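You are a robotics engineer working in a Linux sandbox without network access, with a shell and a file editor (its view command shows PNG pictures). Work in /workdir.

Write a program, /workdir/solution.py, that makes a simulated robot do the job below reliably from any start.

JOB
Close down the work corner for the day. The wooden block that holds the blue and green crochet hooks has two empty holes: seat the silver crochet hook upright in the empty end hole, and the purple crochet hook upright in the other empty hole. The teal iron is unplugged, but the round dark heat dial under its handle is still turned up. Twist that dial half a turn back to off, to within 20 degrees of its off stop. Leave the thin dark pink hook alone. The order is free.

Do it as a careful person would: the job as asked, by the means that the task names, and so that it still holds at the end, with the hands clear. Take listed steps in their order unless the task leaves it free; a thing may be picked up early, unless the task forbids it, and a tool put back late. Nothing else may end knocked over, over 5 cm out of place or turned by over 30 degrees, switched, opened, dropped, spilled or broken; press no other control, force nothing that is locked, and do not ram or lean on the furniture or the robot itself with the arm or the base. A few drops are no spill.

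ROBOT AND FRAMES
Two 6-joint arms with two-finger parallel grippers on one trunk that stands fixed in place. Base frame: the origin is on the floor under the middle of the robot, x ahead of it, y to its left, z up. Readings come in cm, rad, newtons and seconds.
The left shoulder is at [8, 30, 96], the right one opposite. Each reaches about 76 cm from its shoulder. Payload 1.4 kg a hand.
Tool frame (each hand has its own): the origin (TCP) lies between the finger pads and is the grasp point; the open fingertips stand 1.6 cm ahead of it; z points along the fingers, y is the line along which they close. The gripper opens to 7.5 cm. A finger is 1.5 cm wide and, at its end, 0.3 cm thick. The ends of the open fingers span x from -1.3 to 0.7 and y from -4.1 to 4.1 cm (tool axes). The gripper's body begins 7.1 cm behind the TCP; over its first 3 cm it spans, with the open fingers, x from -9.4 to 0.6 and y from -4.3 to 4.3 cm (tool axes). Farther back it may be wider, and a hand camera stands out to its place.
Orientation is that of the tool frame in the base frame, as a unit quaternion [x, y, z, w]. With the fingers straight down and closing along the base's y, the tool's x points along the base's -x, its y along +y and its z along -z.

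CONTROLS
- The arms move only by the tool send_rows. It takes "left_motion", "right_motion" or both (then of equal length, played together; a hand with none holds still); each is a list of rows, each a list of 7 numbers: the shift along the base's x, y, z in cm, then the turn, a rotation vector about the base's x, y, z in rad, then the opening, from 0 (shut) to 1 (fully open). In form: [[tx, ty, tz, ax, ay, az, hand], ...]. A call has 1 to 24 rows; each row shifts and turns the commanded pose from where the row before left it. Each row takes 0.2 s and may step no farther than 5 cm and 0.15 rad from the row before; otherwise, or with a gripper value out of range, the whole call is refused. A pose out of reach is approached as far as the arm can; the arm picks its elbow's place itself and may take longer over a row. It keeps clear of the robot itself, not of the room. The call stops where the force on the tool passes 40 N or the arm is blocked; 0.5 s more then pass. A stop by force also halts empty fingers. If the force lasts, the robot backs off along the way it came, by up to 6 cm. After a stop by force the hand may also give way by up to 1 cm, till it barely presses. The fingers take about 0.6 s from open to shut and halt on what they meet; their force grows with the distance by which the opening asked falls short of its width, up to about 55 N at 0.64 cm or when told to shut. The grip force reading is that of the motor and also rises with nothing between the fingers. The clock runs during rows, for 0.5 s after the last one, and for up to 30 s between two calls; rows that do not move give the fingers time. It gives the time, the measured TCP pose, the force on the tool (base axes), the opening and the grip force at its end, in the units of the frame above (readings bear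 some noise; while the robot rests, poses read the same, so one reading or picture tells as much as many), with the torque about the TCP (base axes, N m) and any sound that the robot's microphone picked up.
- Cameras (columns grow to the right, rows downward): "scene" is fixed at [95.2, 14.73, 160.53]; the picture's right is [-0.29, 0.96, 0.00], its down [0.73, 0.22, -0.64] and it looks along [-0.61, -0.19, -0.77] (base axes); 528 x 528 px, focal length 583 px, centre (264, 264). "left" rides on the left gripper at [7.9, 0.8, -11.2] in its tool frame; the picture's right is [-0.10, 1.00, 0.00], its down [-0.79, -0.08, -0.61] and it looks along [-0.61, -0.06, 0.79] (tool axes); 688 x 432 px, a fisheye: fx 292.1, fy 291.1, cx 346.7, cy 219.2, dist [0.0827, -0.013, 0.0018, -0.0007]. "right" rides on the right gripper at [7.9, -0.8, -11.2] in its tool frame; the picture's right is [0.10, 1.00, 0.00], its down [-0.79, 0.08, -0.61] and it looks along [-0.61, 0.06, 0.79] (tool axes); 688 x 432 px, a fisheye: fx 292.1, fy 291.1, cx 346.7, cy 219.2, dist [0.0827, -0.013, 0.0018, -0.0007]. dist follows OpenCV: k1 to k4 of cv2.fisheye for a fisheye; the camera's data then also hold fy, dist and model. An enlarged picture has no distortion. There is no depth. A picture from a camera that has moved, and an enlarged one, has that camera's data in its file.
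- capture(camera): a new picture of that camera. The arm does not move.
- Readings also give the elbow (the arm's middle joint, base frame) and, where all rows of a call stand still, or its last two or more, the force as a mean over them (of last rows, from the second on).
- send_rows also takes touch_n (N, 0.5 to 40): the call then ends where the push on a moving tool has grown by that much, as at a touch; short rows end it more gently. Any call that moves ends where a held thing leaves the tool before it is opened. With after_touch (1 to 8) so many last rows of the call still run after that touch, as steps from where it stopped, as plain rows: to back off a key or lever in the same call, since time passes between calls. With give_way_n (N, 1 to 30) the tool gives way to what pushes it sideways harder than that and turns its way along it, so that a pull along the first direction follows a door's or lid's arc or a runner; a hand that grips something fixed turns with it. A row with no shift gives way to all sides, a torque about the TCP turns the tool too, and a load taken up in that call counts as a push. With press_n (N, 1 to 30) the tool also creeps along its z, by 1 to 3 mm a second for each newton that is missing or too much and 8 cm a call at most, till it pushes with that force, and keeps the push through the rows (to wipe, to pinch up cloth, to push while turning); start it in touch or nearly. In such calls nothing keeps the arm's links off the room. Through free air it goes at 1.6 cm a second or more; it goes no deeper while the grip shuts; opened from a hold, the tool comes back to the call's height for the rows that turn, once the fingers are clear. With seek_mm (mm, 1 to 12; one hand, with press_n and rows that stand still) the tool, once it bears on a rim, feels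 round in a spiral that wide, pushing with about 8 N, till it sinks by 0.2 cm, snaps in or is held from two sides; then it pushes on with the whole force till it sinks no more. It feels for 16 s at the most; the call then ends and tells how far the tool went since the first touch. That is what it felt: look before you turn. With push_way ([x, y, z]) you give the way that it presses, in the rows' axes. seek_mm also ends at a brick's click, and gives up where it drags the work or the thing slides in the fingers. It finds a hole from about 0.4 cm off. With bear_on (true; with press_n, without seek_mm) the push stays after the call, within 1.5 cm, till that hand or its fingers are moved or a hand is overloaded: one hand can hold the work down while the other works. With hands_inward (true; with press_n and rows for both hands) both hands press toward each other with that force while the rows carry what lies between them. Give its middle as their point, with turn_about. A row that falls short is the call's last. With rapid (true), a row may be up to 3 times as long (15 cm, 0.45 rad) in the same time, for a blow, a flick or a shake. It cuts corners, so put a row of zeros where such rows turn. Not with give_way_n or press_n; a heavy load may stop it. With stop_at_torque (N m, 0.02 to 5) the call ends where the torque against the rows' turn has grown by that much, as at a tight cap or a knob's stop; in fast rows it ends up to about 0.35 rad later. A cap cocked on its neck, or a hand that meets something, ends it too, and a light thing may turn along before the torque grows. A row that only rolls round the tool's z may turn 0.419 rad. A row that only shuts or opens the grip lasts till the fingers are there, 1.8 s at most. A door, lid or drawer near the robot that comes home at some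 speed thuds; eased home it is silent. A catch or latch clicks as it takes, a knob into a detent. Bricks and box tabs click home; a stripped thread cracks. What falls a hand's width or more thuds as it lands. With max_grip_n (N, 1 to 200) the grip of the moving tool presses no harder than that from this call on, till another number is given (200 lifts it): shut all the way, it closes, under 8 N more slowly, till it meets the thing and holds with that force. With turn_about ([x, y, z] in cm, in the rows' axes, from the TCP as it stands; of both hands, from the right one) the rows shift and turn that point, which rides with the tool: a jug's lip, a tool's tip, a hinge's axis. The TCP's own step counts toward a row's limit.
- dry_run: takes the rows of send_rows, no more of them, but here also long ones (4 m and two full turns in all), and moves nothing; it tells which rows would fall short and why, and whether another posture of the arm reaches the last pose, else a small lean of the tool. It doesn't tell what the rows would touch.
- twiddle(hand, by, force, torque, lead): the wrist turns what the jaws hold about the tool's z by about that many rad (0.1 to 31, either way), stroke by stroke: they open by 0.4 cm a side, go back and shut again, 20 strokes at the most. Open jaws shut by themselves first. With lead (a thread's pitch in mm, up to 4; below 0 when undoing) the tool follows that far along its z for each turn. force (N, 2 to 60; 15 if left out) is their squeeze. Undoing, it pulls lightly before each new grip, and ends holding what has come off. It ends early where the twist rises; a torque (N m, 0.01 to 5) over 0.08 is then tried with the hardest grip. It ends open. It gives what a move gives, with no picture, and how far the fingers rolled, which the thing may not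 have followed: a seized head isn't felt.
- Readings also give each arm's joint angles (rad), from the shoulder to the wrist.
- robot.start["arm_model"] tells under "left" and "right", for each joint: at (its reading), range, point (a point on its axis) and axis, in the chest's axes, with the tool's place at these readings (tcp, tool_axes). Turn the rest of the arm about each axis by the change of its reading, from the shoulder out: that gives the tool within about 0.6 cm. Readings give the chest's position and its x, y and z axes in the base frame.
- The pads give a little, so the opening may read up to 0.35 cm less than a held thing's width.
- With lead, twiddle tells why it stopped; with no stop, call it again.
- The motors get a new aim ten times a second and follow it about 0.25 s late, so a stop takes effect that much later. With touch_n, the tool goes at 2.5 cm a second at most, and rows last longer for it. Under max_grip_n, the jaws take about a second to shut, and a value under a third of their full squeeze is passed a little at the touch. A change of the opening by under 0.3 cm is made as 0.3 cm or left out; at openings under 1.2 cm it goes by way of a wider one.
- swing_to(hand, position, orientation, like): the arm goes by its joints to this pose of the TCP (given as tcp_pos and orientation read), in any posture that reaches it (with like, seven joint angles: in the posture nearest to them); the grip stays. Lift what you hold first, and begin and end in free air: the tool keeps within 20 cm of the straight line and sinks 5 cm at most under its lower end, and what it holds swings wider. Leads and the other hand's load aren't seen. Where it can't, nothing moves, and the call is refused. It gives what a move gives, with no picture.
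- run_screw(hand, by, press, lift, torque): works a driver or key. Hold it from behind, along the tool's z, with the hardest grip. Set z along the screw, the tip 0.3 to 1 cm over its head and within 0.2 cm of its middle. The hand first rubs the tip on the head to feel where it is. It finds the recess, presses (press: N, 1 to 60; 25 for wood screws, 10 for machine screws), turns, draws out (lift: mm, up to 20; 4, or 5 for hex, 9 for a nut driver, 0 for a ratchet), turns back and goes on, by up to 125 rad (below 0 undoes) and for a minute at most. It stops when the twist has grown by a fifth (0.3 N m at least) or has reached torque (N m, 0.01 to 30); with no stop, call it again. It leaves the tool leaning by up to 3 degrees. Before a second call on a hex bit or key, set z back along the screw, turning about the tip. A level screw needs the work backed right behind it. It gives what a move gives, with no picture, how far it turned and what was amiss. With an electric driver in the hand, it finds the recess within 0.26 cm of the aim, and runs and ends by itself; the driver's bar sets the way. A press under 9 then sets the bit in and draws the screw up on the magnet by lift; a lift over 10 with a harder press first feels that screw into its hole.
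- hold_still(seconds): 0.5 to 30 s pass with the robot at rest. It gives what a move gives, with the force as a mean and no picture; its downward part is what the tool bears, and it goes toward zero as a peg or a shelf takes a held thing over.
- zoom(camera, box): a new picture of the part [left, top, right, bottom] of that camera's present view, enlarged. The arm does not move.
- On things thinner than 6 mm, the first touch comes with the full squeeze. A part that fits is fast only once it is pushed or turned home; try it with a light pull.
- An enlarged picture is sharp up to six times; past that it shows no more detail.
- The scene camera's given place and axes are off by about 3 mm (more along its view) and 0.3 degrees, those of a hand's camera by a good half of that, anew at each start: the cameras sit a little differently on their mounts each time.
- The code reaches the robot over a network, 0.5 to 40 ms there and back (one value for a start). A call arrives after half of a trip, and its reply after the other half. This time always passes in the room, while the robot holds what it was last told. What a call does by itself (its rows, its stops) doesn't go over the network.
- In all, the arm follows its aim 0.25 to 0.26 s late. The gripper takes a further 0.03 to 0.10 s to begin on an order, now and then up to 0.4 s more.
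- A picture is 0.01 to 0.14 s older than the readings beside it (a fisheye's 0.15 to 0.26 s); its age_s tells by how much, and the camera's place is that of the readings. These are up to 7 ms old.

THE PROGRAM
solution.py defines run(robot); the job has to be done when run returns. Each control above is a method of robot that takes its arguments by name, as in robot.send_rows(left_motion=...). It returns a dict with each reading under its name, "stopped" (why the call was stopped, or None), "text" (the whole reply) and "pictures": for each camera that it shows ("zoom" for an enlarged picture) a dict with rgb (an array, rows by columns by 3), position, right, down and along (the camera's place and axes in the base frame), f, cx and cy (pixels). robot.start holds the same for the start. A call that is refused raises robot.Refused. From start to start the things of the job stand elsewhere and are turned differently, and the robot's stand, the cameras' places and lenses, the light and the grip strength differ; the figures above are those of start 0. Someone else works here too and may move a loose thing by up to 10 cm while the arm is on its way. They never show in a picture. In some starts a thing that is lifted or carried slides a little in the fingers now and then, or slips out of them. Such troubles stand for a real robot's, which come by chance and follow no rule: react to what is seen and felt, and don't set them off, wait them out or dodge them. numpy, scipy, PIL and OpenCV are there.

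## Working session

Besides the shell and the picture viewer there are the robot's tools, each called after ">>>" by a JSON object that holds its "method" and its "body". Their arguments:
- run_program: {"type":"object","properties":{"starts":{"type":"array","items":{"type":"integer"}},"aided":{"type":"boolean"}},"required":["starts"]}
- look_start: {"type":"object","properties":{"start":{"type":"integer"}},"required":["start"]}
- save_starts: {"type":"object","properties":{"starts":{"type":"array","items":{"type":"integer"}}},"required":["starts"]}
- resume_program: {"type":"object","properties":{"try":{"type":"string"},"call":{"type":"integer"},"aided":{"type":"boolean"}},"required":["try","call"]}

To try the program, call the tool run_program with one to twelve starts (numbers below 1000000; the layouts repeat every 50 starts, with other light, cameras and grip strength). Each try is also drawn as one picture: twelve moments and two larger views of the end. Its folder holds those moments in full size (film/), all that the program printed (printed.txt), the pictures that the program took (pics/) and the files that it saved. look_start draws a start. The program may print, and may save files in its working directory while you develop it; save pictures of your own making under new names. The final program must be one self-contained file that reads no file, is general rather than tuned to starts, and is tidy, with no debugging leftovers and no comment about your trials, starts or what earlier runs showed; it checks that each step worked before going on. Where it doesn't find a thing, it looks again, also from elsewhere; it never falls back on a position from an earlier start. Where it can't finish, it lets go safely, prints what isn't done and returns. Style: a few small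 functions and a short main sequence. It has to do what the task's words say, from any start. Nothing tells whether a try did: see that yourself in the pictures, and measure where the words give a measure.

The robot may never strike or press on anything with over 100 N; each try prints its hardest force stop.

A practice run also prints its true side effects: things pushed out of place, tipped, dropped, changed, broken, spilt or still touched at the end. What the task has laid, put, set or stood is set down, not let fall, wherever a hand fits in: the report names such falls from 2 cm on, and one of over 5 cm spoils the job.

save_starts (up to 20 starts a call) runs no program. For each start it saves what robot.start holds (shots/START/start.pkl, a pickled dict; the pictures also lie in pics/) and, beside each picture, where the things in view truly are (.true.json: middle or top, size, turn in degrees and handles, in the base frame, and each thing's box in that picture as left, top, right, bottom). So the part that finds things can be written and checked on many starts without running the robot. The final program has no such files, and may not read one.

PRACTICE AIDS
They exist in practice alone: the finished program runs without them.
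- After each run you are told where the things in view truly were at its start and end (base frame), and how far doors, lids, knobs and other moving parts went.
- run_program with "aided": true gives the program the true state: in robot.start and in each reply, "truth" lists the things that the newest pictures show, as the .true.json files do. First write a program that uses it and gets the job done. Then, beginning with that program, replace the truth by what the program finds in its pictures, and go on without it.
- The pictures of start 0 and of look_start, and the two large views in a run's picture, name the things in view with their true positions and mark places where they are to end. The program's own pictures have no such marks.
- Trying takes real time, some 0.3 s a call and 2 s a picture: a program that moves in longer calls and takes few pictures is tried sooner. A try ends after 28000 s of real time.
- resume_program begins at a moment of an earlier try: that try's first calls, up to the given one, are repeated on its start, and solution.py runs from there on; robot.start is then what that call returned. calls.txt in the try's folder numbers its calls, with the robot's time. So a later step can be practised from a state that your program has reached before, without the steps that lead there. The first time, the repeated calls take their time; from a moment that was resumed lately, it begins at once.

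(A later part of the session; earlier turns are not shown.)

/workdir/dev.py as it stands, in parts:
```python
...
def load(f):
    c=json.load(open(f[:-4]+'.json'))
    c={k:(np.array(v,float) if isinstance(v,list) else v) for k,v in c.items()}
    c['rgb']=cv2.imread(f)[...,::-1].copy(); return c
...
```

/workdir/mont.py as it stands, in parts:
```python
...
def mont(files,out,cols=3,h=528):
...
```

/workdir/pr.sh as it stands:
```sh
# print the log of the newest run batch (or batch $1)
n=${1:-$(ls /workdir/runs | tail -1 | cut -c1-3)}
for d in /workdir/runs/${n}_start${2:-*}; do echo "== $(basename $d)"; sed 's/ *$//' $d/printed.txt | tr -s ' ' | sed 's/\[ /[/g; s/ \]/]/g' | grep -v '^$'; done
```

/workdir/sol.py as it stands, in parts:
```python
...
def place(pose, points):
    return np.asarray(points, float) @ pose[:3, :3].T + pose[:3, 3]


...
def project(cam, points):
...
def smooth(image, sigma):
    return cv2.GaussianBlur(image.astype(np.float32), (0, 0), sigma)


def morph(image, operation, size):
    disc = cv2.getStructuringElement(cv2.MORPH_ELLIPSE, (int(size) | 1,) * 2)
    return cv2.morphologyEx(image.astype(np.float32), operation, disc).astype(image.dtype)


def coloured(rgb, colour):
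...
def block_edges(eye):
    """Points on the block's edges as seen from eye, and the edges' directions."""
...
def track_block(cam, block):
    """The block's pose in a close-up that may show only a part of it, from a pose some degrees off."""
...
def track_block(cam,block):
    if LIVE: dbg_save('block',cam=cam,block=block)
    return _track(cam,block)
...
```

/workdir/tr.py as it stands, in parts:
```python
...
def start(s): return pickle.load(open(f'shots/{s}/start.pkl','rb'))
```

```bash
cd /workdir && cat mont.py dev.py; python -c "
from mont import mont
import glob
from PIL import Image
import numpy as np
fs=['runs/023_start6/pics/%03d_zoom.png'%i for i in (10,12,14,23,34,43,52,65,74,83,96,118,120,123,131)]
mont([np.array(Image.open(f).convert('RGB')) for f in fs],'my/dial6.png',5,330)
"
```

```text
import sys,cv2,numpy as np
def mont(files,out,cols=3,h=528):
    ims=[]
    for f in files:
        im=cv2.imread(f) if isinstance(f,str) else f
        im=cv2.resize(im,(int(im.shape[1]*h/im.shape[0]),h),interpolation=cv2.INTER_AREA if h<im.shape[0] else cv2.INTER_CUBIC)
        if isinstance(f,str): cv2.putText(im,'/'.join(f.split('/')[-3::2])[-32:],(3,12),0,0.4,(0,0,255),1)
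        ims.append(im)
    w=max(i.shape[1] for i in ims)
    ims=[np.pad(i,((0,0),(0,w-i.shape[1]),(0,0))) for i in ims]
    while len(ims)%cols: ims.append(ims[0]*0)
    cv2.imwrite(out,np.vstack([np.hstack(ims[i:i+cols]) for i in range(0,len(ims),cols)]))
if __name__=='__main__':
    mont(sys.argv[4:],sys.argv[1],int(sys.argv[2]),int(sys.argv[3]))
import json,glob,numpy as np,cv2
def load(f):
    c=json.load(open(f[:-4]+'.json'))
    c={k:(np.array(v,float) if isinstance(v,list) else v) for k,v in c.items()}
    c['rgb']=cv2.imread(f)[...,::-1].copy(); return c
def save(f,rgb): cv2.imwrite(f,rgb[...,::-1] if rgb.ndim==3 else rgb)
```

View /workdir/my/dial6.png

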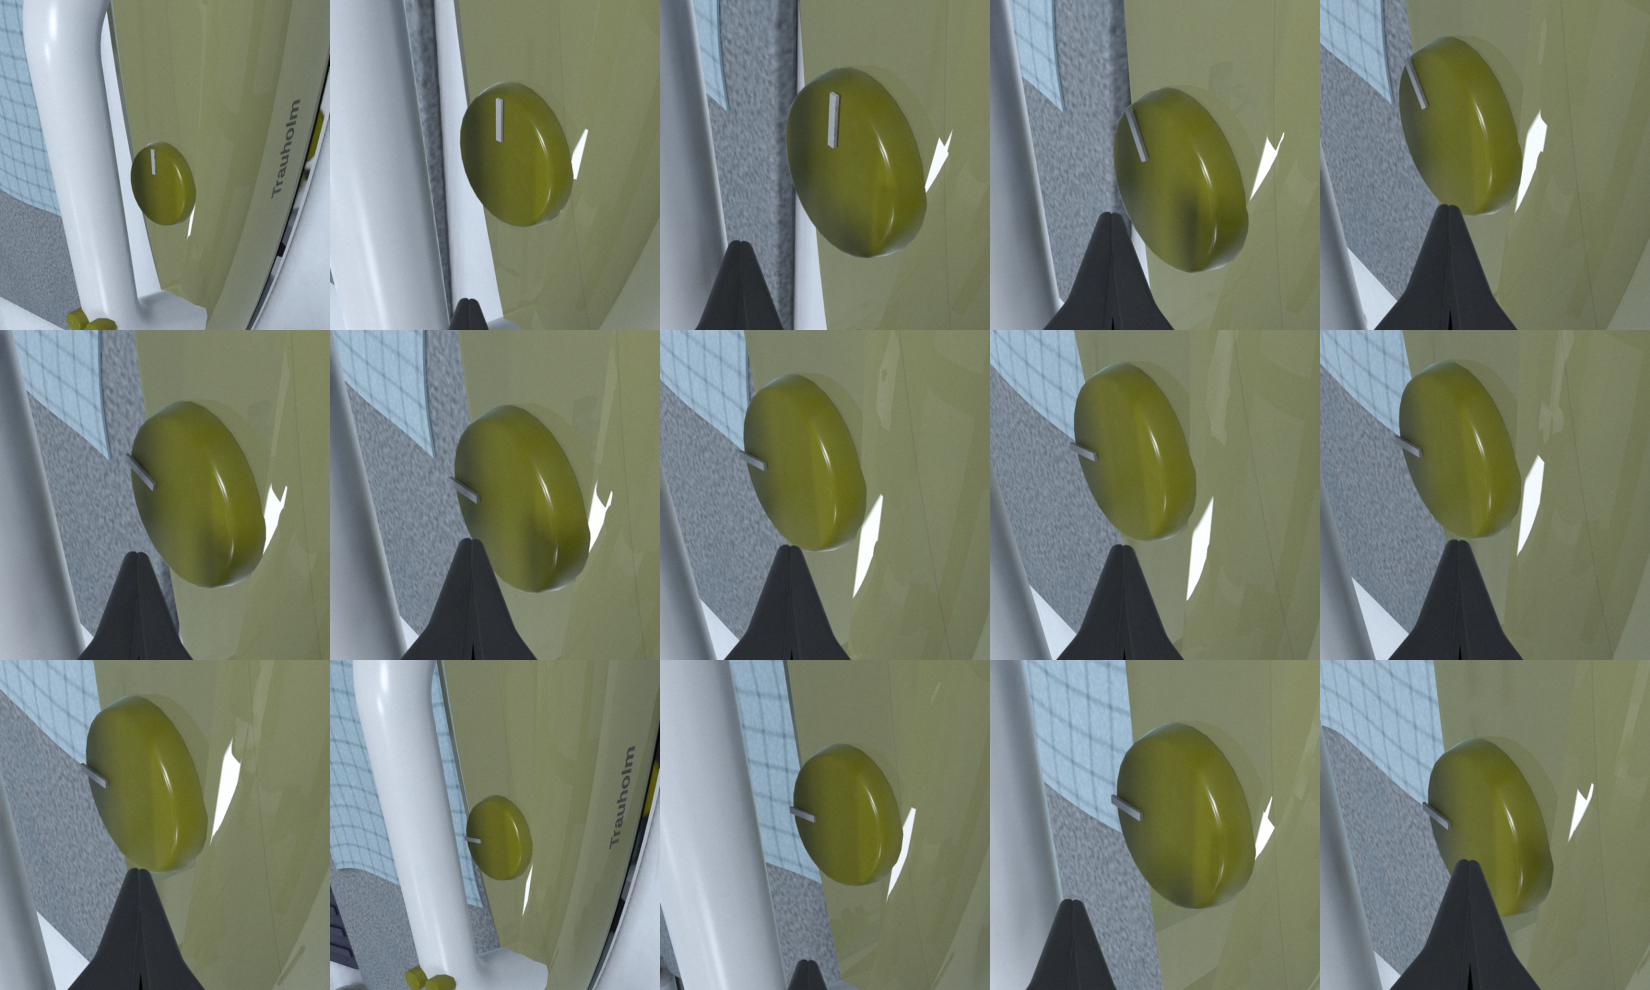

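```bash
cd /workdir && for b in 021 022 023; do sh pr.sh $b | grep '^==\|^pressed\|^pushed\|^turned' | sed 's/ tip//; s/, \[[-0-9., ]*\])\]//; s/\[(//' | awk '/^==/{print; next} /^turned/{printf "\n%s", $0; next} {printf " | %s", $0}' | sed 's/pressed//; s/pushed//; s/turned //' | cut -c1-200; done | grep -v '^$' | head -120
```

```text
== 021_start24
0 [-1.27 -0.71 2.57] [-2.4, 1.9, 4.5] 180.0 |  [-0.88 -1.04 -0.24] [-1.1, 0.1, 3.8] 177.9 |  [1.09 -0.91 -0.4] [-8.1, -0.3, 9.9] 86.1
98 [-1.76 -1.17 1.7] [3.6, -1.3, -2.8] 90.0 |  [-0.89 -0.9 -0.44] [1.9, -1.2, 2.0] 90.9 |  [1.03 -1.02 -0.64] [-6.2, 0.8, 9.0] -0.0
182 [-1.85 -0.87 2.01] [2.8, -0.7, -3.3] 0.6== 021_start27
0 [-1.19 -0.55 2.47] [0.4, 1.5, 1.8] 180.0 |  [-0.91 -1.13 -0.38] [-0.5, 0.8, 3.5] 179.1 |  [1.3 -0.96 -0.43] [-6.3, -1.2, 8.2] 90.6
96 [-1.56 -1.18 1.81] [3.4, -0.7, -3.0] 90.5 |  [-0.87 -1.06 -0.44] [-0.1, 1.4, 5.8] 90.6 |  [1.32 -1.03 -0.45] [-4.5, 0.1, 6.5] -0.0
184 [-1.91 -1.17 1.83] [2.2, -1.6, -0.3] 0.6== 021_start3
0 [-1.97 -0.8 2.35] [-0.7, 0.4, 1.8] 180.0 |  [-1.03 -0.84 -0.36] [-0.7, 0.7, 5.2] 179.7 |  [1.35 -0.67 -0.25] [-5.4, -0.4, 7.6] 97.4
98 [-1.34 -0.99 1.75] [1.8, 0.6, -2.5] 89.6 |  [-0.95 -0.99 -0.46] [0.1, -0.3, 5.8] 90.0 |  [1.45 -0.77 -0.33] [-4.0, -0.7, 6.4] 3.8
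182 [-1.51 -0.81 1.76] [3.4, 0.9, -0.8] 0.4
== 022_start1
0 [-1.55 -1. 2.41] [0.0, 0.0, 3.7] 180.0 |  [-0.82 -1.04 -0.45] [-0.6, 0.7, 6.0] 179.2 |  [1.25 -0.91 -0.41] [-7.9, 0.2, 10.0] 122.8
62 [-1.39 -1.27 2.07] [2.7, -0.1, -2.4] 122.7 |  [-0.76 -1.1 -0.45] [-0.9, 0.1, 3.1] 119.7 |  [1.28 -1.03 -0.42] [-8.0, 0.0, 9.8] 58.8
128 [-1.28 -1.1 2.08] [3.2, -0.8, -3.8] 58.9 |  [-0.82 -1.17 -0.45] [-1.0, 1.4, 6.7] 55.4 |  [1.17 -1.1 -0.4] [-3.2, 0.9, 6.9] -0.0
184 [-1.3 -0.98 2.03] [2.5, -0.3, -2.4] 0.4== 022_start2
0 [-1.7 -0.79 2.31] [-0.2, 1.4, 3.9] 180.0 |  [-0.85 -1.42 -0.4] [-1.1, 0.1, 5.7] 179.6 |  [1.47 -1.47 -0.41] [-5.4, -0.9, 6.3] 144.7
32 [-1.45 -1.22 1.76] [2.8, -0.7, -1.6] 148.3 |  [-0.96 -1.58 -0.56] [-2.6, -0.2, 6.6] 144.5 |  [1.42 -1.67 -0.54] [-2.7, -0.5, 7.4] 99.3
86 [-1.53 -0.98 1.82] [4.3, 0.8, -4.0] 101.1 |  [-0.79 -1.56 -0.51] [-1.2, -0.2, 7.2] 90.2 |  [1.65 -1.68 -0.45] [-2.6, -0.1, 6.3] 55.2
132 [-1.61 -1.04 1.84] [3.1, 1.1, -3.6] 56.8 |  [-0.91 -1.61 -0.63] [-1.3, -0.6, 5.7] 53.5 |  [1.26 -1.81 -0.57] [-2.4, 0.8, 7.9] 11.9
174 [-1.33 -1.08 1.87] [2.2, 0.6, -1.5] 9.6 |  [-1.03 -1.76 -0.68] [-0.5, 0.5, 8.0] 0.3 |  [0.12 -1.96 -0.63] [-2.6, 0.0, 7.0] -0.0
184 [-1.43 -1.17 1.81] [2.7, -0.5, -1.9] 0.1== 022_start27
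0 [-1.34 -0.51 2.43] [-0.2, 0.6, 5.1] 180.0 |  [-0.85 -1.06 -0.27] [-0.4, -0.7, 7.9] 177.2 |  [1.32 -0.95 -0.32] [-4.7, 0.6, 9.6] 90.0
96 [-1.58 -1.17 1.7] [1.9, -1.2, -1.6] 90.5 |  [-0.87 -1.04 -0.46] [-0.6, 0.3, 1.8] 89.0 |  [1.26 -1.11 -0.48] [-4.3, -0.8, 7.9] -0.0
184 [-1.75 -1.02 2.12] [0.8, 1.3, 1.7] 0.3== 022_start4
0 [-1.97 -1.04 2.39] [-0.9, 0.6, 3.0] 180.0 |  [-0.88 -0.97 -0.31] [-1.2, 0.2, 5.4] 178.7 |  [1.1 -0.69 -0.22] [-7.3, 0.5, 8.8] 106.6
76 [-1.56 -1.19 1.87] [2.6, -1.2, -0.2] 107.5 |  [-0.89 -1.04 -0.35] [1.9, 1.4, 3.4] 104.0 |  [1.28 -0.74 -0.23] [-7.2, -1.3, 9.7] 23.1
158 [-1.57 -1.03 1.99] [3.3, -0.2, -2.8] 25.9 |  [-0.86 -0.94 -0.34] [-1.4, -0.7, 6.1] 21.2 |  [0.41 -1.17 -0.28] [-3.5, 0.6, 7.2] -0.0
184 [-1.48 -0.91 1.94] [2.6, -1.6, -2.6] 0.3== 022_start5
0 [-1.52 -1.25 2.34] [1.1, -0.3, 2.7] 180.0 |  [-0.76 -1.17 -0.27] [-1.8, 0.5, 5.9] 178.9 |  [1.26 -0.88 -0.25] [-7.7, 0.3, 10.9] 117.7
62 [-1.51 -0.97 2.] [2.8, 0.6, -2.8] 120.0 |  [-0.68 -1.13 -0.25] [-1.6, 1.2, 7.3] 113.0 |  [1.33 -0.78 -0.2] [-8.8, 0.1, 10.4] 44.0
140 [-1.83 -0.98 1.66] [3.2, 0.2, -1.7] 45.5 |  [-0.77 -1.03 -0.28] [-0.1, 0.8, 6.1] 43.2 |  [0.83 -1.17 -0.27] [-4.7, 1.0, 9.0] -0.0
182 [-1.55 -0.92 1.92] [2.5, -0.5, -1.8] 0.6
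== 023_start10
0 [-1.81 -0.58 2.46] [-0.9, 1.6, 2.9] 180.0 |  [-0.85 -0.95 -0.3] [-1.3, 1.2, 5.2] 178.3 |  [1.37 -0.83 -0.23] [-5.9, 0.4, 7.1] 104.2
80 [-1.37 -1.14 1.94] [4.2, 1.7, -2.9] 105.6 |  [-0.83 -0.95 -0.26] [-0.9, 1.7, 5.8] 104.3 |  [1.49 -0.97 -0.18] [-3.9, -0.6, 7.5] 23.7
158 [-1.65 -1.23 1.83] [2.6, 0.4, -2.3] 23.6 |  [-0.81 -1.05 -0.27] [-0.2, 1.2, 5.5] 23.4 |  [0.38 -1.42 -0.27] [-4.0, 0.5, 7.8] -0.0
182 [-1.6 -0.87 2.11] [0.4, 1.0, -1.1] 0.7== 023_start19
0 [-1.99 -1.07 2.67] [-2.7, 0.5, 4.0] 180.0 |  [-0.85 -1.07 -0.05] [-0.8, 0.6, 6.9] 179.8 |  [1.31 -0.73 0.11] [-7.3, -0.1, 8.8] 101.0
82 [-1.56 -1.24 1.92] [5.2, 0.5, -5.0] 102.2 |  [-0.88 -1.08 -0.19] [2.0, -0.4, 6.8] 98.4 |  [1.37 -0.67 -0.06] [-5.0, 0.2, 10.3] 4.7
182 [-1.66 -1. 1.87] [2.7, -0.8, -2.8] 0.0== 023_start2
0 [-1.58 -0.72 2.27] [-0.4, 1.1, 2.6] 180.0 |  [-1.02 -1.42 -0.57] [-0.6, 0.4, 6.1] 179.8 |  [1.43 -1.52 -0.53] [-3.3, -0.7, 5.1] 147.2
30 [-1.46 -1.08 1.86] [3.0, -0.5, -1.9] 149.6 |  [-0.99 -1.49 -0.62] [-1.4, -0.8, 4.3] 144.9 |  [1.46 -1.47 -0.56] [-3.2, -0.3, 7.2] 100.2
84 [-1.47 -0.96 1.95] [2.8, 0.4, -2.7] 101.2 |  [-1.08 -1.53 -0.63] [-0.9, -0.6, 6.1] 95.3 |  [1.34 -1.55 -0.57] [-2.3, -0.8, 5.5] 61.9
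128 [-1.72 -1.04 1.85] [3.5, -0.2, -3.0] 59.3 |  [-1.14 -1.69 -0.69] [-1.2, 0.0, 4.0] 57.3 |  [1.08 -1.79 -0.59] [-1.0, -0.6, 8.1] 16.9
168 [-1.72 -1.04 1.96] [3.7, 0.5, -3.2] 17.1 |  [-1.11 -1.21 -0.56] [-0.7, -0.7, 6.0] 16.6 |  [0.09 -1.85 -0.63] [-1.4, -0.1, 7.3] -0.0
184 [-1.62 -0.87 1.9] [2.5, -0.3, -3.0] 0.0== 023_start22
0 [-1.93 -0.08 2.43] [-0.8, -0.2, 1.5] 180.0 |  [-0.81 -0.79 -0.11] [-1.0, -0.5, 7.6] 175.6 |  [1.21 -0.36 -0.05] [-6.7, 0.4, 8.4] 99.5
84 [-1.65 -1.2 1.75] [1.9, 0.4, -2.5] 99.3 |  [-0.9 -0.78 -0.35] [-0.3, 0.1, 6.9] 97.5 |  [1.1 -0.68 -0.27] [-6.8, -0.1, 8.6] 31.0
150 [-1.58 -0.72 1.97] [3.1, 0.5, -2.7] 31.4 |  [-0.93 -0.92 -0.24] [-1.7, -1.5, 6.3] 26.6 |  [0.44 -1.05 -0.18] [-4.1, 0.2, 8.3] -0.0
180 [-1.89 -1. 1.7] [4.3, 3.0, -4.2] 0.2== 023_start25
0 [-1.35 -0.6 2.84] [-0.7, 0.8, 3.3] 180.0 |  [-0.96 -1.49 -0.48] [-1.0, -0.4, 6.3] 180.0 |  [1.31 -1.57 -0.51] [-3.4, -0.7, 5.6] 153.7
28 [-1.44 -1.36 1.8] [4.3, 2.6, -2.5] 153.5 |  [-0.93 -1.15 -0.37] [-0.9, -0.7, 4.5] 152.7 |  [1.4 -1.11 -0.36] [-2.6, -0.5, 5.6] 93.3
100 [-1.56 -1.04 1.78] [3.4, 0.5, -1.7] 90.5 |  [-1. -0.88 -0.39] [-0.9, -0.2, 6.0] 90.2 |  [1.3 -1.04 -0.39] [-3.5, 0.2, 7.2] 6.9
184 [-1.46 -0.85 1.89] [3.7, 0.6, -2.2] 0.5== 023_start6
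0 [-1.29 -0.4 2.86] [-2.0, 0.2, 1.8] 180.0 |  [-1.21 -1.15 -0.73] [-1.7, 0.3, 5.2] 179.9 |  [1.16 -1.7 -0.73] [-1.8, -0.2, 6.4] 145.3
34 [-1.45 -1.33 1.9] [3.2, 0.6, -2.3] 145.3 |  [-1.72 -1.26 -1.55] [-4.0, -0.6, 4.7] 145.3 |  [0.25 -1.55 -1.65] [-8.5, -0.6, 7.9] 145.3
42 [-3.5 -1.29 1.74] [3.3, -0.2, -3.7] 145.3 |  [-1.34 -1.09 -0.83] [-1.1, 0.4, 3.9] 145.4 |  [0.97 -1.64 -0.82] [-2.7, 0.0, 5.8] 105.1
84 [-1.9 -0.96 1.97] [2.9, -0.2, -1.5] 107.2 |  [-1.35 -1.18 -0.84] [-1.7, -0.1, 5.4] 106.3 |  [1.03 -1.79 -0.83] [-3.2, 0.2, 6.1] 82.6
102 [-1.7 -1.13 1.61] [2.6, 0.6, -2.6] 90.0 |  [-2.14 -1.35 -1.89] [-2.2, 0.1, 6.3] 90.0 |  [-0.15 -1.58 -1.93] [-7.0, 0.2, 8.8] 90.0
106 [-3.57 -1.33 1.88] [3.2, 0.1, -1.5] 90.0 |  [-2.04 -1.29 -1.93] [-2.7, -0.1, 5.8] 90.0 |  [-0.08 -1.43 -2.04] [-9.5, 0.4, 11.2] 90.0
110 [-3.78 -1.15 1.9] [2.8, 0.2, -0.8] 90.0 |  [-2.31 -1.39 -2.06] [-2.3, -1.1, 5.2] 90.0 |  [-0.34 -1.28 -2.13] [-9.1, 1.2, 10.5] 90.0
104 [-3.89 -1.23 1.7] [3.6, -0.3, -1.3] 90.0 |  [-2.56 -1.43 -2.3] [-4.1, -0.9, 8.6] 90.0 |  [-0.82 -1.28 -2.42] [-12.1, 0.9, 13.9] 90.0
100 [-3.8 -1.36 1.79] [3.7, -0.5, -2.3] 90.0 |  [-2.46 -1.34 -2.16] [-3.3, 0.6, 8.5] 90.0 |  [-0.71 -1.35 -2.25] [-11.3, 1.3, 13.3] 90.0
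100 [-1.64 -0.56 3.18] [-1.2, 0.1, 1.1] 90.0 |  [-1.75 -1.17 -1.38] [-2.3, 0.1, 5.2] 90.0 |  [-0.33 -1.23 -1.52] [-11.7, 0.2, 10.8] 90.0
184 [-2.54 -1.83 1.36] [3.5, -0.2, -1.2] 90.0== 023_start7
0 [-1.64 -0.88 2.25] [0.5, -0.3, 4.0] 180.0 |  [-0.82 -0.9 -0.16] [-1.4, -0.3, 3.9] 178.1 |  [1.15 -0.69 -0.17] [-8.8, 1.2, 10.3] 68.5
120 [-1.52 -0.74 1.96] [2.2, 0.0, -2.9] 68.9 |  [-0.87 -0.95 -0.26] [-1.1, 0.5, 4.7] 68.8 |  [1.19 -0.99 -0.26] [-5.5, -0.2, 8.0] -0.0
184 [-1.76 -0.83 2.04] [1.5, -0.2, -3.1] 0.2== 023_start8
0 [-1.31 -0.91 2.39] [-0.1, 1.4, 3.1] 180.0 |  [-0.87 -0.98 -0.16] [-1.1, 0.4, 7.4] 174.0 |  [1.32 -0.63 -0.16] [-7.2, -0.2, 9.7] 73.4
112 [-1.53 -1. 1.83] [2.1, -0.3, -2.6] 74.8 |  [-0.85 -1. -0.21] [-0.8, -0.2, 4.6] 63.1 |  [1.29 -1.01 -0.2] [-4.6, -0.4, 8.0] -0.0
182 [-1.66 -1.01 1.84] [3.6, -0.1, -2.0] 0.2
```

```bash
cd /workdir && cat t10.py; cat build.sh; sh pr.sh 023 | grep -B1 '^==\|seating the' | grep -v '^--' | cut -c1-200
```

```text
from sol import *
import sol,pickle,glob,time,sys
from mont import mont
ims=[]
orig=sol.refit_block
def spy(cam,b,r):
    im=cam['rgb'][...,::-1].copy()
    for col,c in (('wood',(255,0,0)),('pale wood',(255,255,0))):
        wood = morph(coloured(smooth(cam["rgb"], 1.5), col), cv2.MORPH_OPEN, 11)
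        patch=blobs(morph(wood, cv2.MORPH_CLOSE, 25))[0]
        cv2.drawContours(im,cv2.findContours(patch.astype(np.uint8),1,1)[0],-1,c,2)
    for B,c in ((G,(0,0,255)),(b,(0,255,0))):
        for q in project(cam,place(B,block_edges(place(np.linalg.inv(B),cam['position']))[0])): cv2.circle(im,tuple(np.round(q).astype(int).tolist()),2,c,-1)
    try: return orig(cam,b,r)
    except Setback: ims.append(im); raise
sol.refit_block=spy
if __name__=='__main__':
  for f in sorted(glob.glob('runs/018_*27/data.pkl')):
    for d in pickle.load(open(f,'rb'))[:2]:
        G=d['block']
        with suppress(Setback): track_block(d['own'],G)
  mont([ims[0],ims[1],ims[3]],'my/a.png',3,400)
cd /workdir; cat src/*.py dbg.py > sol.py; cat sol.py $1 > solution.py
== 023_start10
block 0.70 block 0.95 sight 1.46 sight 1.36 off 6.978335632535222 [np.float64(-0.05853689800170547), np.float64(1.8601249314270738)]
seating the purple hook: the purple hook is not seen between the fingers
block 0.91 block 0.94 sight 1.28 sight 1.24 butt [-11.09 2.25 3.15] ax [0.03 -0.05] grip [6.03 0.03 0.31] true [-10.7 2.1 10.5] [52.0, 20.0, 76.7] -90.0 err [-0.1 0.02 0.08]
block 0.53 block 0.66 block 0.91 sight 1.25 sight 0.23 seating the silver hook: the silver hook's shaft is not where it was expected
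block 0.91 sight 1.03
== 023_start19
block 0.95 sight 0.16 empty? False
block 0.53 block 0.32 seating the purple hook: the block is not where it was expected
block 0.98 sight 0.16 empty? False
block 0.51 block 0.39 seating the purple hook: the block is not where it was expected
block 0.90 block 0.97 sight 1.27 sight 1.30 butt [-10.72 0.53 2.11] ax [0.06 0.1] grip [6.52 -0.02 0.32] true [-10.2 0.1 9.3] [57.0, 15.0, 76.7] -90.0 err [-0.15 -0.09 0.21]
block 0.32 block 0.03 block 0.33 seating the purple hook: the block is not where it was expected
block 0.92 block 0.94 sight 1.18 sight 1.30 butt [-11.7 1.37 2.07] ax [0.11 0.05] grip [6.13 -0.05 0.23] true [-10.9 0.3 9.4] [57.0, 15.0, 76.7] -90.0 err [-0.08 0.14 0.06]
block 0.52 block 0.38 block 0.43 seating the silver hook: the block is not where it was expected
block 0.96 block 0.95 sight 1.11 sight 1.30 butt [-11.48 1.48 1.97] ax [0.04 0.05] grip [6.62 -0.15 0.09] true [-11.2 0.5 9.3] [57.0, 15.0, 76.7] -90.0 err [-0.14 -0.01 0.11]
block 0.52 block 0.09 block 0.46 seating the silver hook: the block is not where it was expected
block 0.91 sight 0.99
== 023_start2
0.5 1.0 1.8 2.3 2.3 2.4 held up [-2.9, -0.5, 6.7] sunk 2.38 of 4.6 [-0.04 0. -2.31]
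between 0.02 0 seating the purple hook: the purple hook has moved
block 0.90 sight 0.98
== 023_start22
block 0.92 sight 1.07
== 023_start25
block 0.95 sight 0.25 empty? False
block 0.51 block 0.43 block 0.42 seating the silver hook: the block is not where it was expected
block 0.89 block 0.95 sight 1.21 sight 1.27 butt [-10.88 1.83 2.29] ax [0.1 -0.01] grip [5.95 -0.08 0.21] true [-10.1 1.4 9.6] [62.0, 20.0, 76.7] -90.0 err [-0.1 0.12 0.11]
block 0.51 block 0.25 block 0.51 seating the silver hook: the block is not where it was expected
block 0.92 sight 0.94
== 023_start6
block 0.67 block 0.95 sight 1.33 sight 1.27 off 7.838530409244403 [np.float64(-0.0850933396207697), np.float64(2.3894958665620942)]
seating the purple hook: the purple hook is not seen between the fingers
block 0.92 sight 0.95
== 023_start7
block 0.96 sight 0.18 empty? False
block 0.76 block 0.97 sight 1.11 sight 0.23 seating the purple hook: the purple hook's shaft is not where it was expected
block 0.87 block 0.96 sight 1.40 sight 1.30 butt [-11.31 3.07 3.31] ax [0.1 -0.01] grip [6.39 -0.1 -0.22] true [-10.6 2.4 10.6] [52.0, 10.0, 76.7] -90.0 err [-0.09 0.05 0.12]
block 0.60 block 0.26 block 0.54 seating the purple hook: the block is not where it was expected
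block 0.66 block 0.94 sight 1.32 sight 1.20 off 6.928292596672354 [np.float64(0.008695558991084238), np.float64(2.0392193917294192)]
seating the purple hook: the purple hook is not seen between the fingers
block 0.65 block 0.95 sight 1.33 sight 1.14 off 6.706059631701643 [np.float64(0.035365598151520225), np.float64(2.3779155916508357)]
seating the purple hook: the purple hook is not seen between the fingers
block 0.78 block 0.95 sight 1.15 sight 1.28 butt [-10.94 2.59 2.9] ax [-0.03 0.02] grip [6.3 -0.12 -0.17] true [-11.2 2.2 10.2] [52.0, 10.0, 76.7] -90.0 err [-0.09 0.05 0.14]
block 0.41 block 0.12 block 0.57 seating the silver hook: the block is not where it was expected
block 0.51 block 0.39 block 0.73 block 0.90 sight 1.29 sight 1.35 off 6.420985110867061 [np.float64(0.049766170459826106), np.float64(3.0582941254705207)]
seating the silver hook: the silver hook is not seen between the fingers
block 0.89 sight 1.05
== 023_start8
block 0.93 block 0.94 sight 1.20 sight 1.24 butt [-11.17 3.27 2.48] ax [0.07 -0.1] grip [6.49 0.01 -0.21] true [-10.3 3.1 9.9] [57.0, 15.0, 76.7] -90.0 err [-0.18 0.01 -0.02]
block 0.50 block 0.70 block 0.88 sight 1.21 sight 0.20 seating the silver hook: the silver hook's shaft is not where it was expected
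```

```bash
cd /workdir && cat > t18.py <<'E'
from sol import *
import sol,pickle,glob,sys,io,contextlib
from mont import mont
def draw(cam,*Bs):
    im=np.clip(cam['rgb'],0,255).astype(np.uint8)[...,::-1].copy()
    wood = morph(morph(coloured(smooth(cam["rgb"], 1.5), "pale wood"), cv2.MORPH_OPEN, 7), cv2.MORPH_CLOSE, 25)
    cv2.drawContours(im,cv2.findContours(wood.astype(np.uint8),1,1)[0],-1,(255,255,0),1)
    for B,c in zip(Bs,((0,0,255),(0,255,0))):
        if B is not None:
          for q in project(cam,place(B,block_edges(place(np.linalg.inv(B),cam['position']))[0])): cv2.circle(im,tuple(np.round(q).astype(int).tolist()),2,c,-1)
    return im
if __name__=='__main__':
  ims=[]
  for f in sorted(glob.glob('runs/023_*/d*_block.pkl')):
    d=pickle.load(open(f,'rb')); o=io.StringIO(); B=None
    with contextlib.redirect_stdout(o), suppress(Setback): B=track_block(d['cam'],d['block'])
    s=float(o.getvalue().split()[-1])
    if s<0.8: print(f[5:],o.getvalue(),d['cam']['rgb'].shape,round(d['cam']['f'])); ims.append(draw(d['cam'],d['block'],B))
  mont(ims[:15],'my/a.png',5,380)
E
python t18.py
```

```text
023_start10/d007_block.pkl block 0.69  (688, 688, 3) 539
023_start10/d016_block.pkl block 0.68  (688, 688, 3) 538
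023_start10/d048_block.pkl block 0.53 block 0.71  (688, 688, 3) 480
023_start19/d004_block.pkl block 0.50 block 0.30  (688, 688, 3) 586
023_start19/d009_block.pkl block 0.53 block 0.39  (688, 688, 3) 592
023_start19/d017_block.pkl block 0.34 block 0.03 block 0.31  (688, 688, 3) 523
023_start19/d051_block.pkl block 0.53 block 0.36 block 0.46  (688, 688, 3) 446
023_start19/d062_block.pkl block 0.52 block 0.51 block 0.40  (688, 688, 3) 437
023_start19/d073_block.pkl block 0.76  (688, 688, 3) 443
023_start19/d076_block.pkl block 0.52 block 0.12 block 0.68  (688, 688, 3) 482
023_start19/d079_block.pkl block 0.63  (688, 688, 3) 462
023_start2/d012_block.pkl block 0.79  (688, 688, 3) 531
023_start2/d035_block.pkl block 0.63  (688, 688, 3) 450
023_start2/d038_block.pkl block 0.64  (688, 688, 3) 461
023_start25/d025_block.pkl block 0.78  (688, 688, 3) 519
023_start25/d036_block.pkl block 0.50 block 0.10 block 0.57  (688, 688, 3) 462
023_start25/d047_block.pkl block 0.41 block 0.09 block 0.77  (688, 688, 3) 462
023_start25/d050_block.pkl block 0.67  (688, 688, 3) 470
023_start6/d008_block.pkl block 0.65  (688, 688, 3) 538
023_start6/d041_block.pkl block 0.75  (688, 688, 3) 486
023_start6/d044_block.pkl block 0.40 block 0.26 block 0.75  (688, 688, 3) 480
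023_start6/d047_block.pkl block 0.36 block 0.49 block 0.72  (688, 688, 3) 478
023_start7/d014_block.pkl block 0.57 block 0.13 block 0.54  (688, 688, 3) 516
023_start7/d021_block.pkl block 0.69  (688, 688, 3) 530
023_start7/d024_block.pkl block 0.70  (688, 688, 3) 534
023_start7/d027_block.pkl block 0.57 block 0.79  (688, 688, 3) 536
023_start7/d030_block.pkl block 0.65  (688, 688, 3) 532
023_start7/d039_block.pkl block 0.62 block 0.71  (688, 688, 3) 530
023_start7/d042_block.pkl block 0.65  (688, 688, 3) 532
023_start7/d051_block.pkl block 0.64  (688, 688, 3) 530
023_start7/d083_block.pkl block 0.78  (688, 688, 3) 526
023_start7/d086_block.pkl block 0.40 block 0.11 block 0.56  (688, 688, 3) 468
023_start7/d097_block.pkl block 0.55 block 0.12 block 0.72  (688, 688, 3) 461
023_start7/d100_block.pkl block 0.47 block 0.45 block 0.69  (688, 688, 3) 475
023_start7/d103_block.pkl block 0.66  (688, 688, 3) 465
023_start7/d106_block.pkl block 0.67  (688, 688, 3) 470
023_start7/d119_block.pkl block 0.45 block 0.11 block 0.69  (688, 688, 3) 461
023_start7/d122_block.pkl block 0.64  (688, 688, 3) 480
023_start7/d128_block.pkl block 0.66  (688, 688, 3) 466
023_start7/d131_block.pkl block 0.63  (688, 688, 3) 466
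023_start8/d034_block.pkl block 0.47 block 0.66  (688, 688, 3) 478
023_start8/d056_block.pkl block 0.45 block 0.52 block 0.79  (688, 688, 3) 466
```

View /workdir/my/a.png

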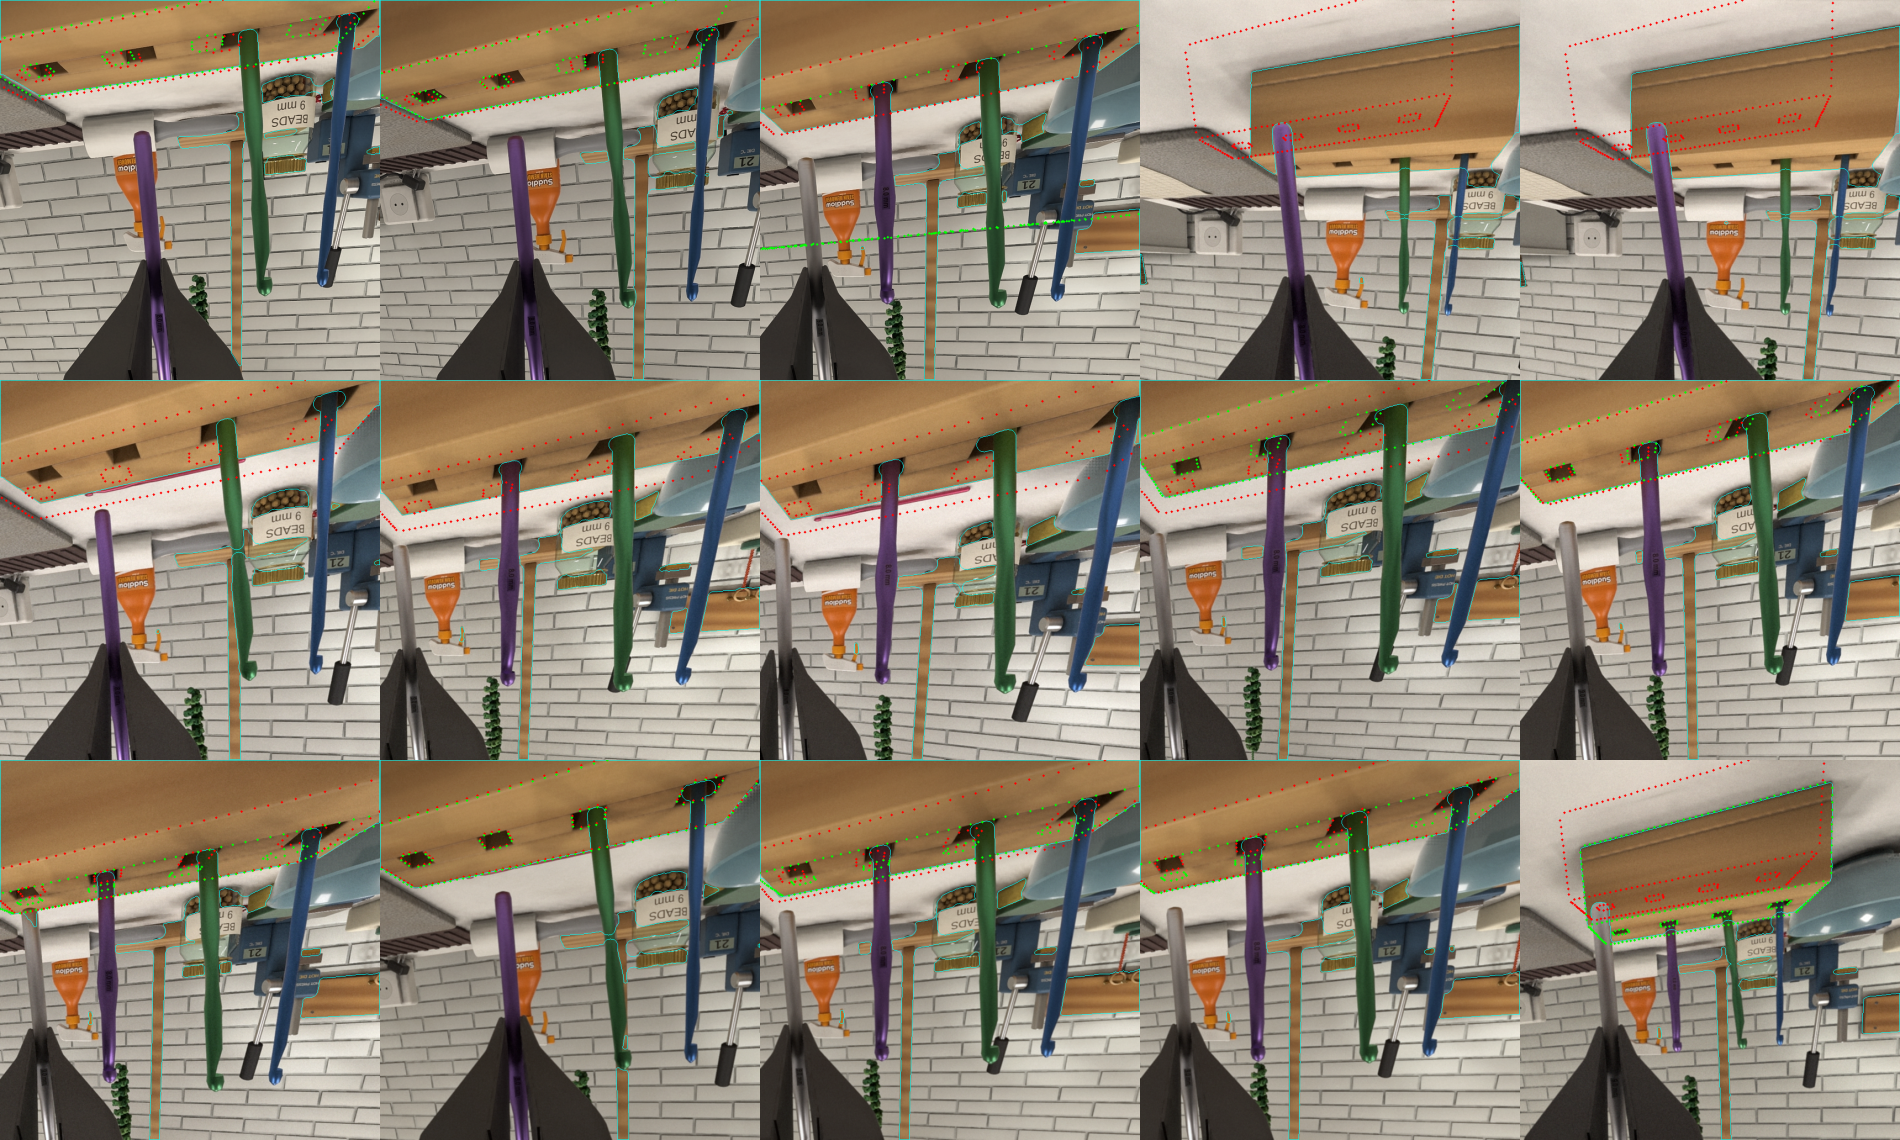

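```bash
cd /workdir && grep -n "half\b" keep_022.py | head -5; grep -h zoom e*.py lib0.py | head; grep zoom runs/022_start27/calls.txt | tail -12 | cut -c1-200; python - <<'E'
import json,glob,cv2
for f in sorted(glob.glob('runs/022_start27/pics/*zoom.json'))[-12:]:
    c=json.load(open(f)); print(f[-13:],c['f'],c['cx'],c['cy'],cv2.imread(f[:-4]+'png').shape)
E
```

```text
215:        half = np.clip(np.ptp(pixels, axis=0).max(), 115, size.min()) / 2
216:        middle = np.clip((pixels.min(0) + pixels.max(0)) / 2, half, size - half)
217:        box = [float(v) for v in (*(middle - half), *(middle + half))]
396:    """Stroke the dial until its pointer has gone half way round from where it was first seen."""
573:    ends = np.array([[middle - half, middle + half] for middle in np.arange(-3.6, 3.7, 0.15)
    b.szoom(P-R[:,2]*7,13); b.szoom(P-R[:,2]*3-R[:,0]*2,6)
    b.szoom(P-R[:,2]*7,13); b.szoom(P-R[:,2]*3,6)
        robot.zoom(camera='right',box=[250,60,450,260])
    b.szoom(dial+[0,0,3],12)
    b.szoom(dial+[0,0,1],5)
    robot.zoom(camera='left',box=[u-60,max(0,v-40),u+60,max(0,v-40)+120])
        r=robot.zoom(camera='right',box=[270,90,420,240]); c=r['pictures']['zoom']
def szoom(robot,p,half):
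    return robot.zoom(camera='scene',box=[float(a) for a in(u-h,v-h,u+h,v+h)])
    def szoom(s,p,half):
152 210.0 s zoom
155 215.0 s zoom
156 215.4 s zoom
163 222.5 s zoom
164 222.8 s zoom
170 228.3 s zoom
171 228.7 s zoom
178 235.0 s zoom
179 235.3 s zoom
186 241.7 s zoom
187 242.1 s zoom
206 261.5 s zoom
183_zoom.json 1015.8 211.6 937.0 (688, 688, 3)
186_zoom.json 160.4 343.9 343.9 (688, 688, 3)
187_zoom.json 1175.5 332.8 973.0 (688, 688, 3)
195_zoom.json 160.4 343.9 343.9 (688, 688, 3)
196_zoom.json 1223.1 331.8 1010.3 (688, 688, 3)
202_zoom.json 160.4 343.9 343.9 (688, 688, 3)
203_zoom.json 1221.2 331.0 1009.2 (688, 688, 3)
211_zoom.json 160.4 343.9 343.9 (688, 688, 3)
212_zoom.json 1219.3 331.3 1007.6 (688, 688, 3)
219_zoom.json 160.4 343.9 343.9 (688, 688, 3)
220_zoom.json 1221.2 331.0 1009.2 (688, 688, 3)
241_zoom.json 1218.3 266.8 870.8 (688, 688, 3)
```

```bash
cd /workdir && cat > solution.py <<'E'
import numpy as np
def run(robot):
    c0=robot.start['pictures']['left']
    A=np.array([c0[k] for k in('right','down','along')])
    for box in ([200,0,490,290],[200,0,560,180],[200,0,620,200],[300,0,688,200],[300,0,688,260],[160,0,530,370],[300,0,670,370],[300,0,630,330],[300,-60,630,270],[200,0,490,150],[250,100,450,300]):
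        try: c=robot.zoom(camera='left',box=box)['pictures']['zoom']
        except robot.Refused as e: print(box,e); continue
        h,w=c['rgb'].shape[:2]
        B=np.array([c[k] for k in('right','down','along')])
        out=[]
        for u,v in((0,0),(w/2,0),(w,0),(0,h/2),(w,h/2),(w/2,h)):
            d=A@(B.T@[(u-c['cx'])/c['f'],(v-c['cy'])/c['f'],1]); r=np.hypot(*d[:2]); a=np.arctan2(r,d[2]); a*=np.polyval([*c0['dist'][::-1],1],a*a)
            out.append((int(c0['cx']+c0['f']*a*d[0]/r),int(c0['cy']+c0['f']*a*d[1]/r)))
        print(box,(w,h),c['f'],c['cx'],c['cy'],out)
E
```

```text
(no output)
```

>>> {"method": "run_program", "body": {"starts": [0], "aided": true}}

```text
start 0: the program ran to its end; ended at 0 s after 11 calls; force stops 0; side effects: none; picture: runs/024_start0/film.png
truly, at the start (base frame, cm): iron heat dial middle [53.0, -22.5, 81.9], turned to 180.0 degrees (shut 0.0, open 270.0); crochet hook middle [44.7, 8.7, 74.4], turned -13.0 degrees; fourth hook slot top [62.0, 9.0, 75.0], turned -90.0 degrees; crochet hook middle [49.5, 27.6, 74.4], turned 111.0 degrees; third hook slot top [62.0, 13.0, 75.0], turned -90.0 degrees; yarn scale tare button middle [43.4, 43.5, 75.9], slid to -0.0 (shut 0.0, open 0.2); iron middle [53.0, -21.0, 81.6], turned -90.0 degrees; crochet hook middle [62.0, 21.0, 82.5], turned 9.0 degrees; crochet hook middle [61.5, 17.5, 82.4], turned 136.0 degrees; yarn scale middle [52.0, 49.0, 74.9], turned -90.0 degrees; hook stand middle [62.0, 15.0, 76.7], turned -90.0 degrees; bead bowl middle [73.0, 31.0, 76.6], turned -90.0 degrees; granny square middle [75.0, 47.0, 74.3], its own corners [[67.1, 50.0, 74.3], [72.0, 39.1, 74.3], [82.9, 44.0, 74.3], [78.0, 54.9, 74.3]], 100% lying open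; cotton lining middle [79.5, -25.4, 75.3], its own corners [[69.6, -14.7, 75.3], [68.5, -34.1, 75.3], [88.1, -35.4, 75.7], [89.3, -16.0, 75.3]], 100% lying open; felt pressing mat middle [79.0, -19.5, 74.6], turned -90.0 degrees; crochet hook middle [78.0, 13.0, 74.2], turned -90.0 degrees
truly, at the end (base frame, cm): iron heat dial middle [53.0, -22.5, 81.9], turned to 180.0 degrees (shut 0.0, open 270.0); crochet hook middle [44.7, 8.7, 74.4], turned -13.0 degrees; fourth hook slot top [62.0, 9.0, 75.0], turned -90.0 degrees; crochet hook middle [49.5, 27.6, 74.4], turned 111.0 degrees; third hook slot top [62.0, 13.0, 75.0], turned -90.0 degrees; yarn scale tare button middle [43.4, 43.5, 75.9], slid to -0.0 (shut 0.0, open 0.2); iron middle [53.0, -21.0, 81.6], turned -90.0 degrees; crochet hook middle [62.0, 21.0, 82.5], turned 9.0 degrees; crochet hook middle [61.5, 17.5, 82.4], turned 136.0 degrees; yarn scale middle [52.0, 49.0, 74.9], turned -90.0 degrees; hook stand middle [62.0, 15.0, 76.7], turned -90.0 degrees; bead bowl middle [73.0, 31.0, 76.6], turned -90.0 degrees; granny square middle [75.0, 47.0, 74.3], its own corners [[67.1, 50.0, 74.3], [72.0, 39.1, 74.3], [82.9, 44.0, 74.3], [78.0, 54.9, 74.3]], 100% lying open; cotton lining middle [79.5, -25.4, 75.3], its own corners [[69.6, -14.7, 75.3], [68.5, -34.1, 75.3], [88.1, -35.4, 75.7], [89.3, -16.0, 75.3]], 100% lying open; felt pressing mat middle [79.0, -19.5, 74.6], turned -90.0 degrees; crochet hook middle [78.0, 13.0, 74.2], turned -90.0 degrees
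truly, parts that move: iron heat dial turns from 0 (shut) to 270 (open) degrees: 180 at the start, 180 to 180 on the way, 180 at the end; yarn scale tare button slides from 0 (shut) to 2 (open) mm: -0 at the start, -0 to -0 on the way, -0 at the end
[200, 0, 490, 290] (688, 688) 542.8 348.6 533.5 [(200, -4), (344, -17), (489, -4), (179, 128), (509, 128), (344, 300)]
[200, 0, 560, 180] (688, 688) 408.6 262.4 591.0 [(218, -68), (388, -80), (541, -51), (186, 68), (580, 83), (403, 286)]
[200, 0, 620, 200] (688, 688) 312.0 200.3 550.5 [(230, -101), (431, -106), (593, -59), (188, 56), (646, 92), (469, 336)]
[300, 0, 688, 200] (688, 688) 294.8 55.7 632.0 [(315, -140), (501, -119), (631, -65), (301, -15), (685, 64), (581, 264)]
[300, 0, 688, 260] (688, 688) 290.0 65.8 621.9 [(308, -139), (498, -120), (631, -65), (291, -11), (686, 67), (577, 274)]
[160, 0, 530, 370] (688, 688) 401.6 348.0 422.3 [(161, -5), (344, -29), (528, -6), (131, 170), (558, 170), (343, 394)]
[300, 0, 670, 370] (688, 688) 160.4 343.9 343.9 [(62, -65), (346, -140), (631, -65), (-13, 219), (706, 219), (346, 579)]
[300, 0, 630, 330] (688, 688) 256.3 138.2 549.5 [(257, -134), (476, -126), (631, -65), (215, 24), (692, 90), (541, 350)]
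[300, -60, 630, 270] -60 is not a number from 0 to 432
[200, 0, 490, 150] (688, 688) 542.8 348.6 670.7 [(210, -42), (344, -55), (479, -42), (186, 69), (502, 68), (344, 228)]
[250, 100, 450, 300] (688, 688) 931.0 331.8 413.7 [(249, 98), (350, 95), (449, 99), (245, 198), (454, 198), (350, 303)]
```

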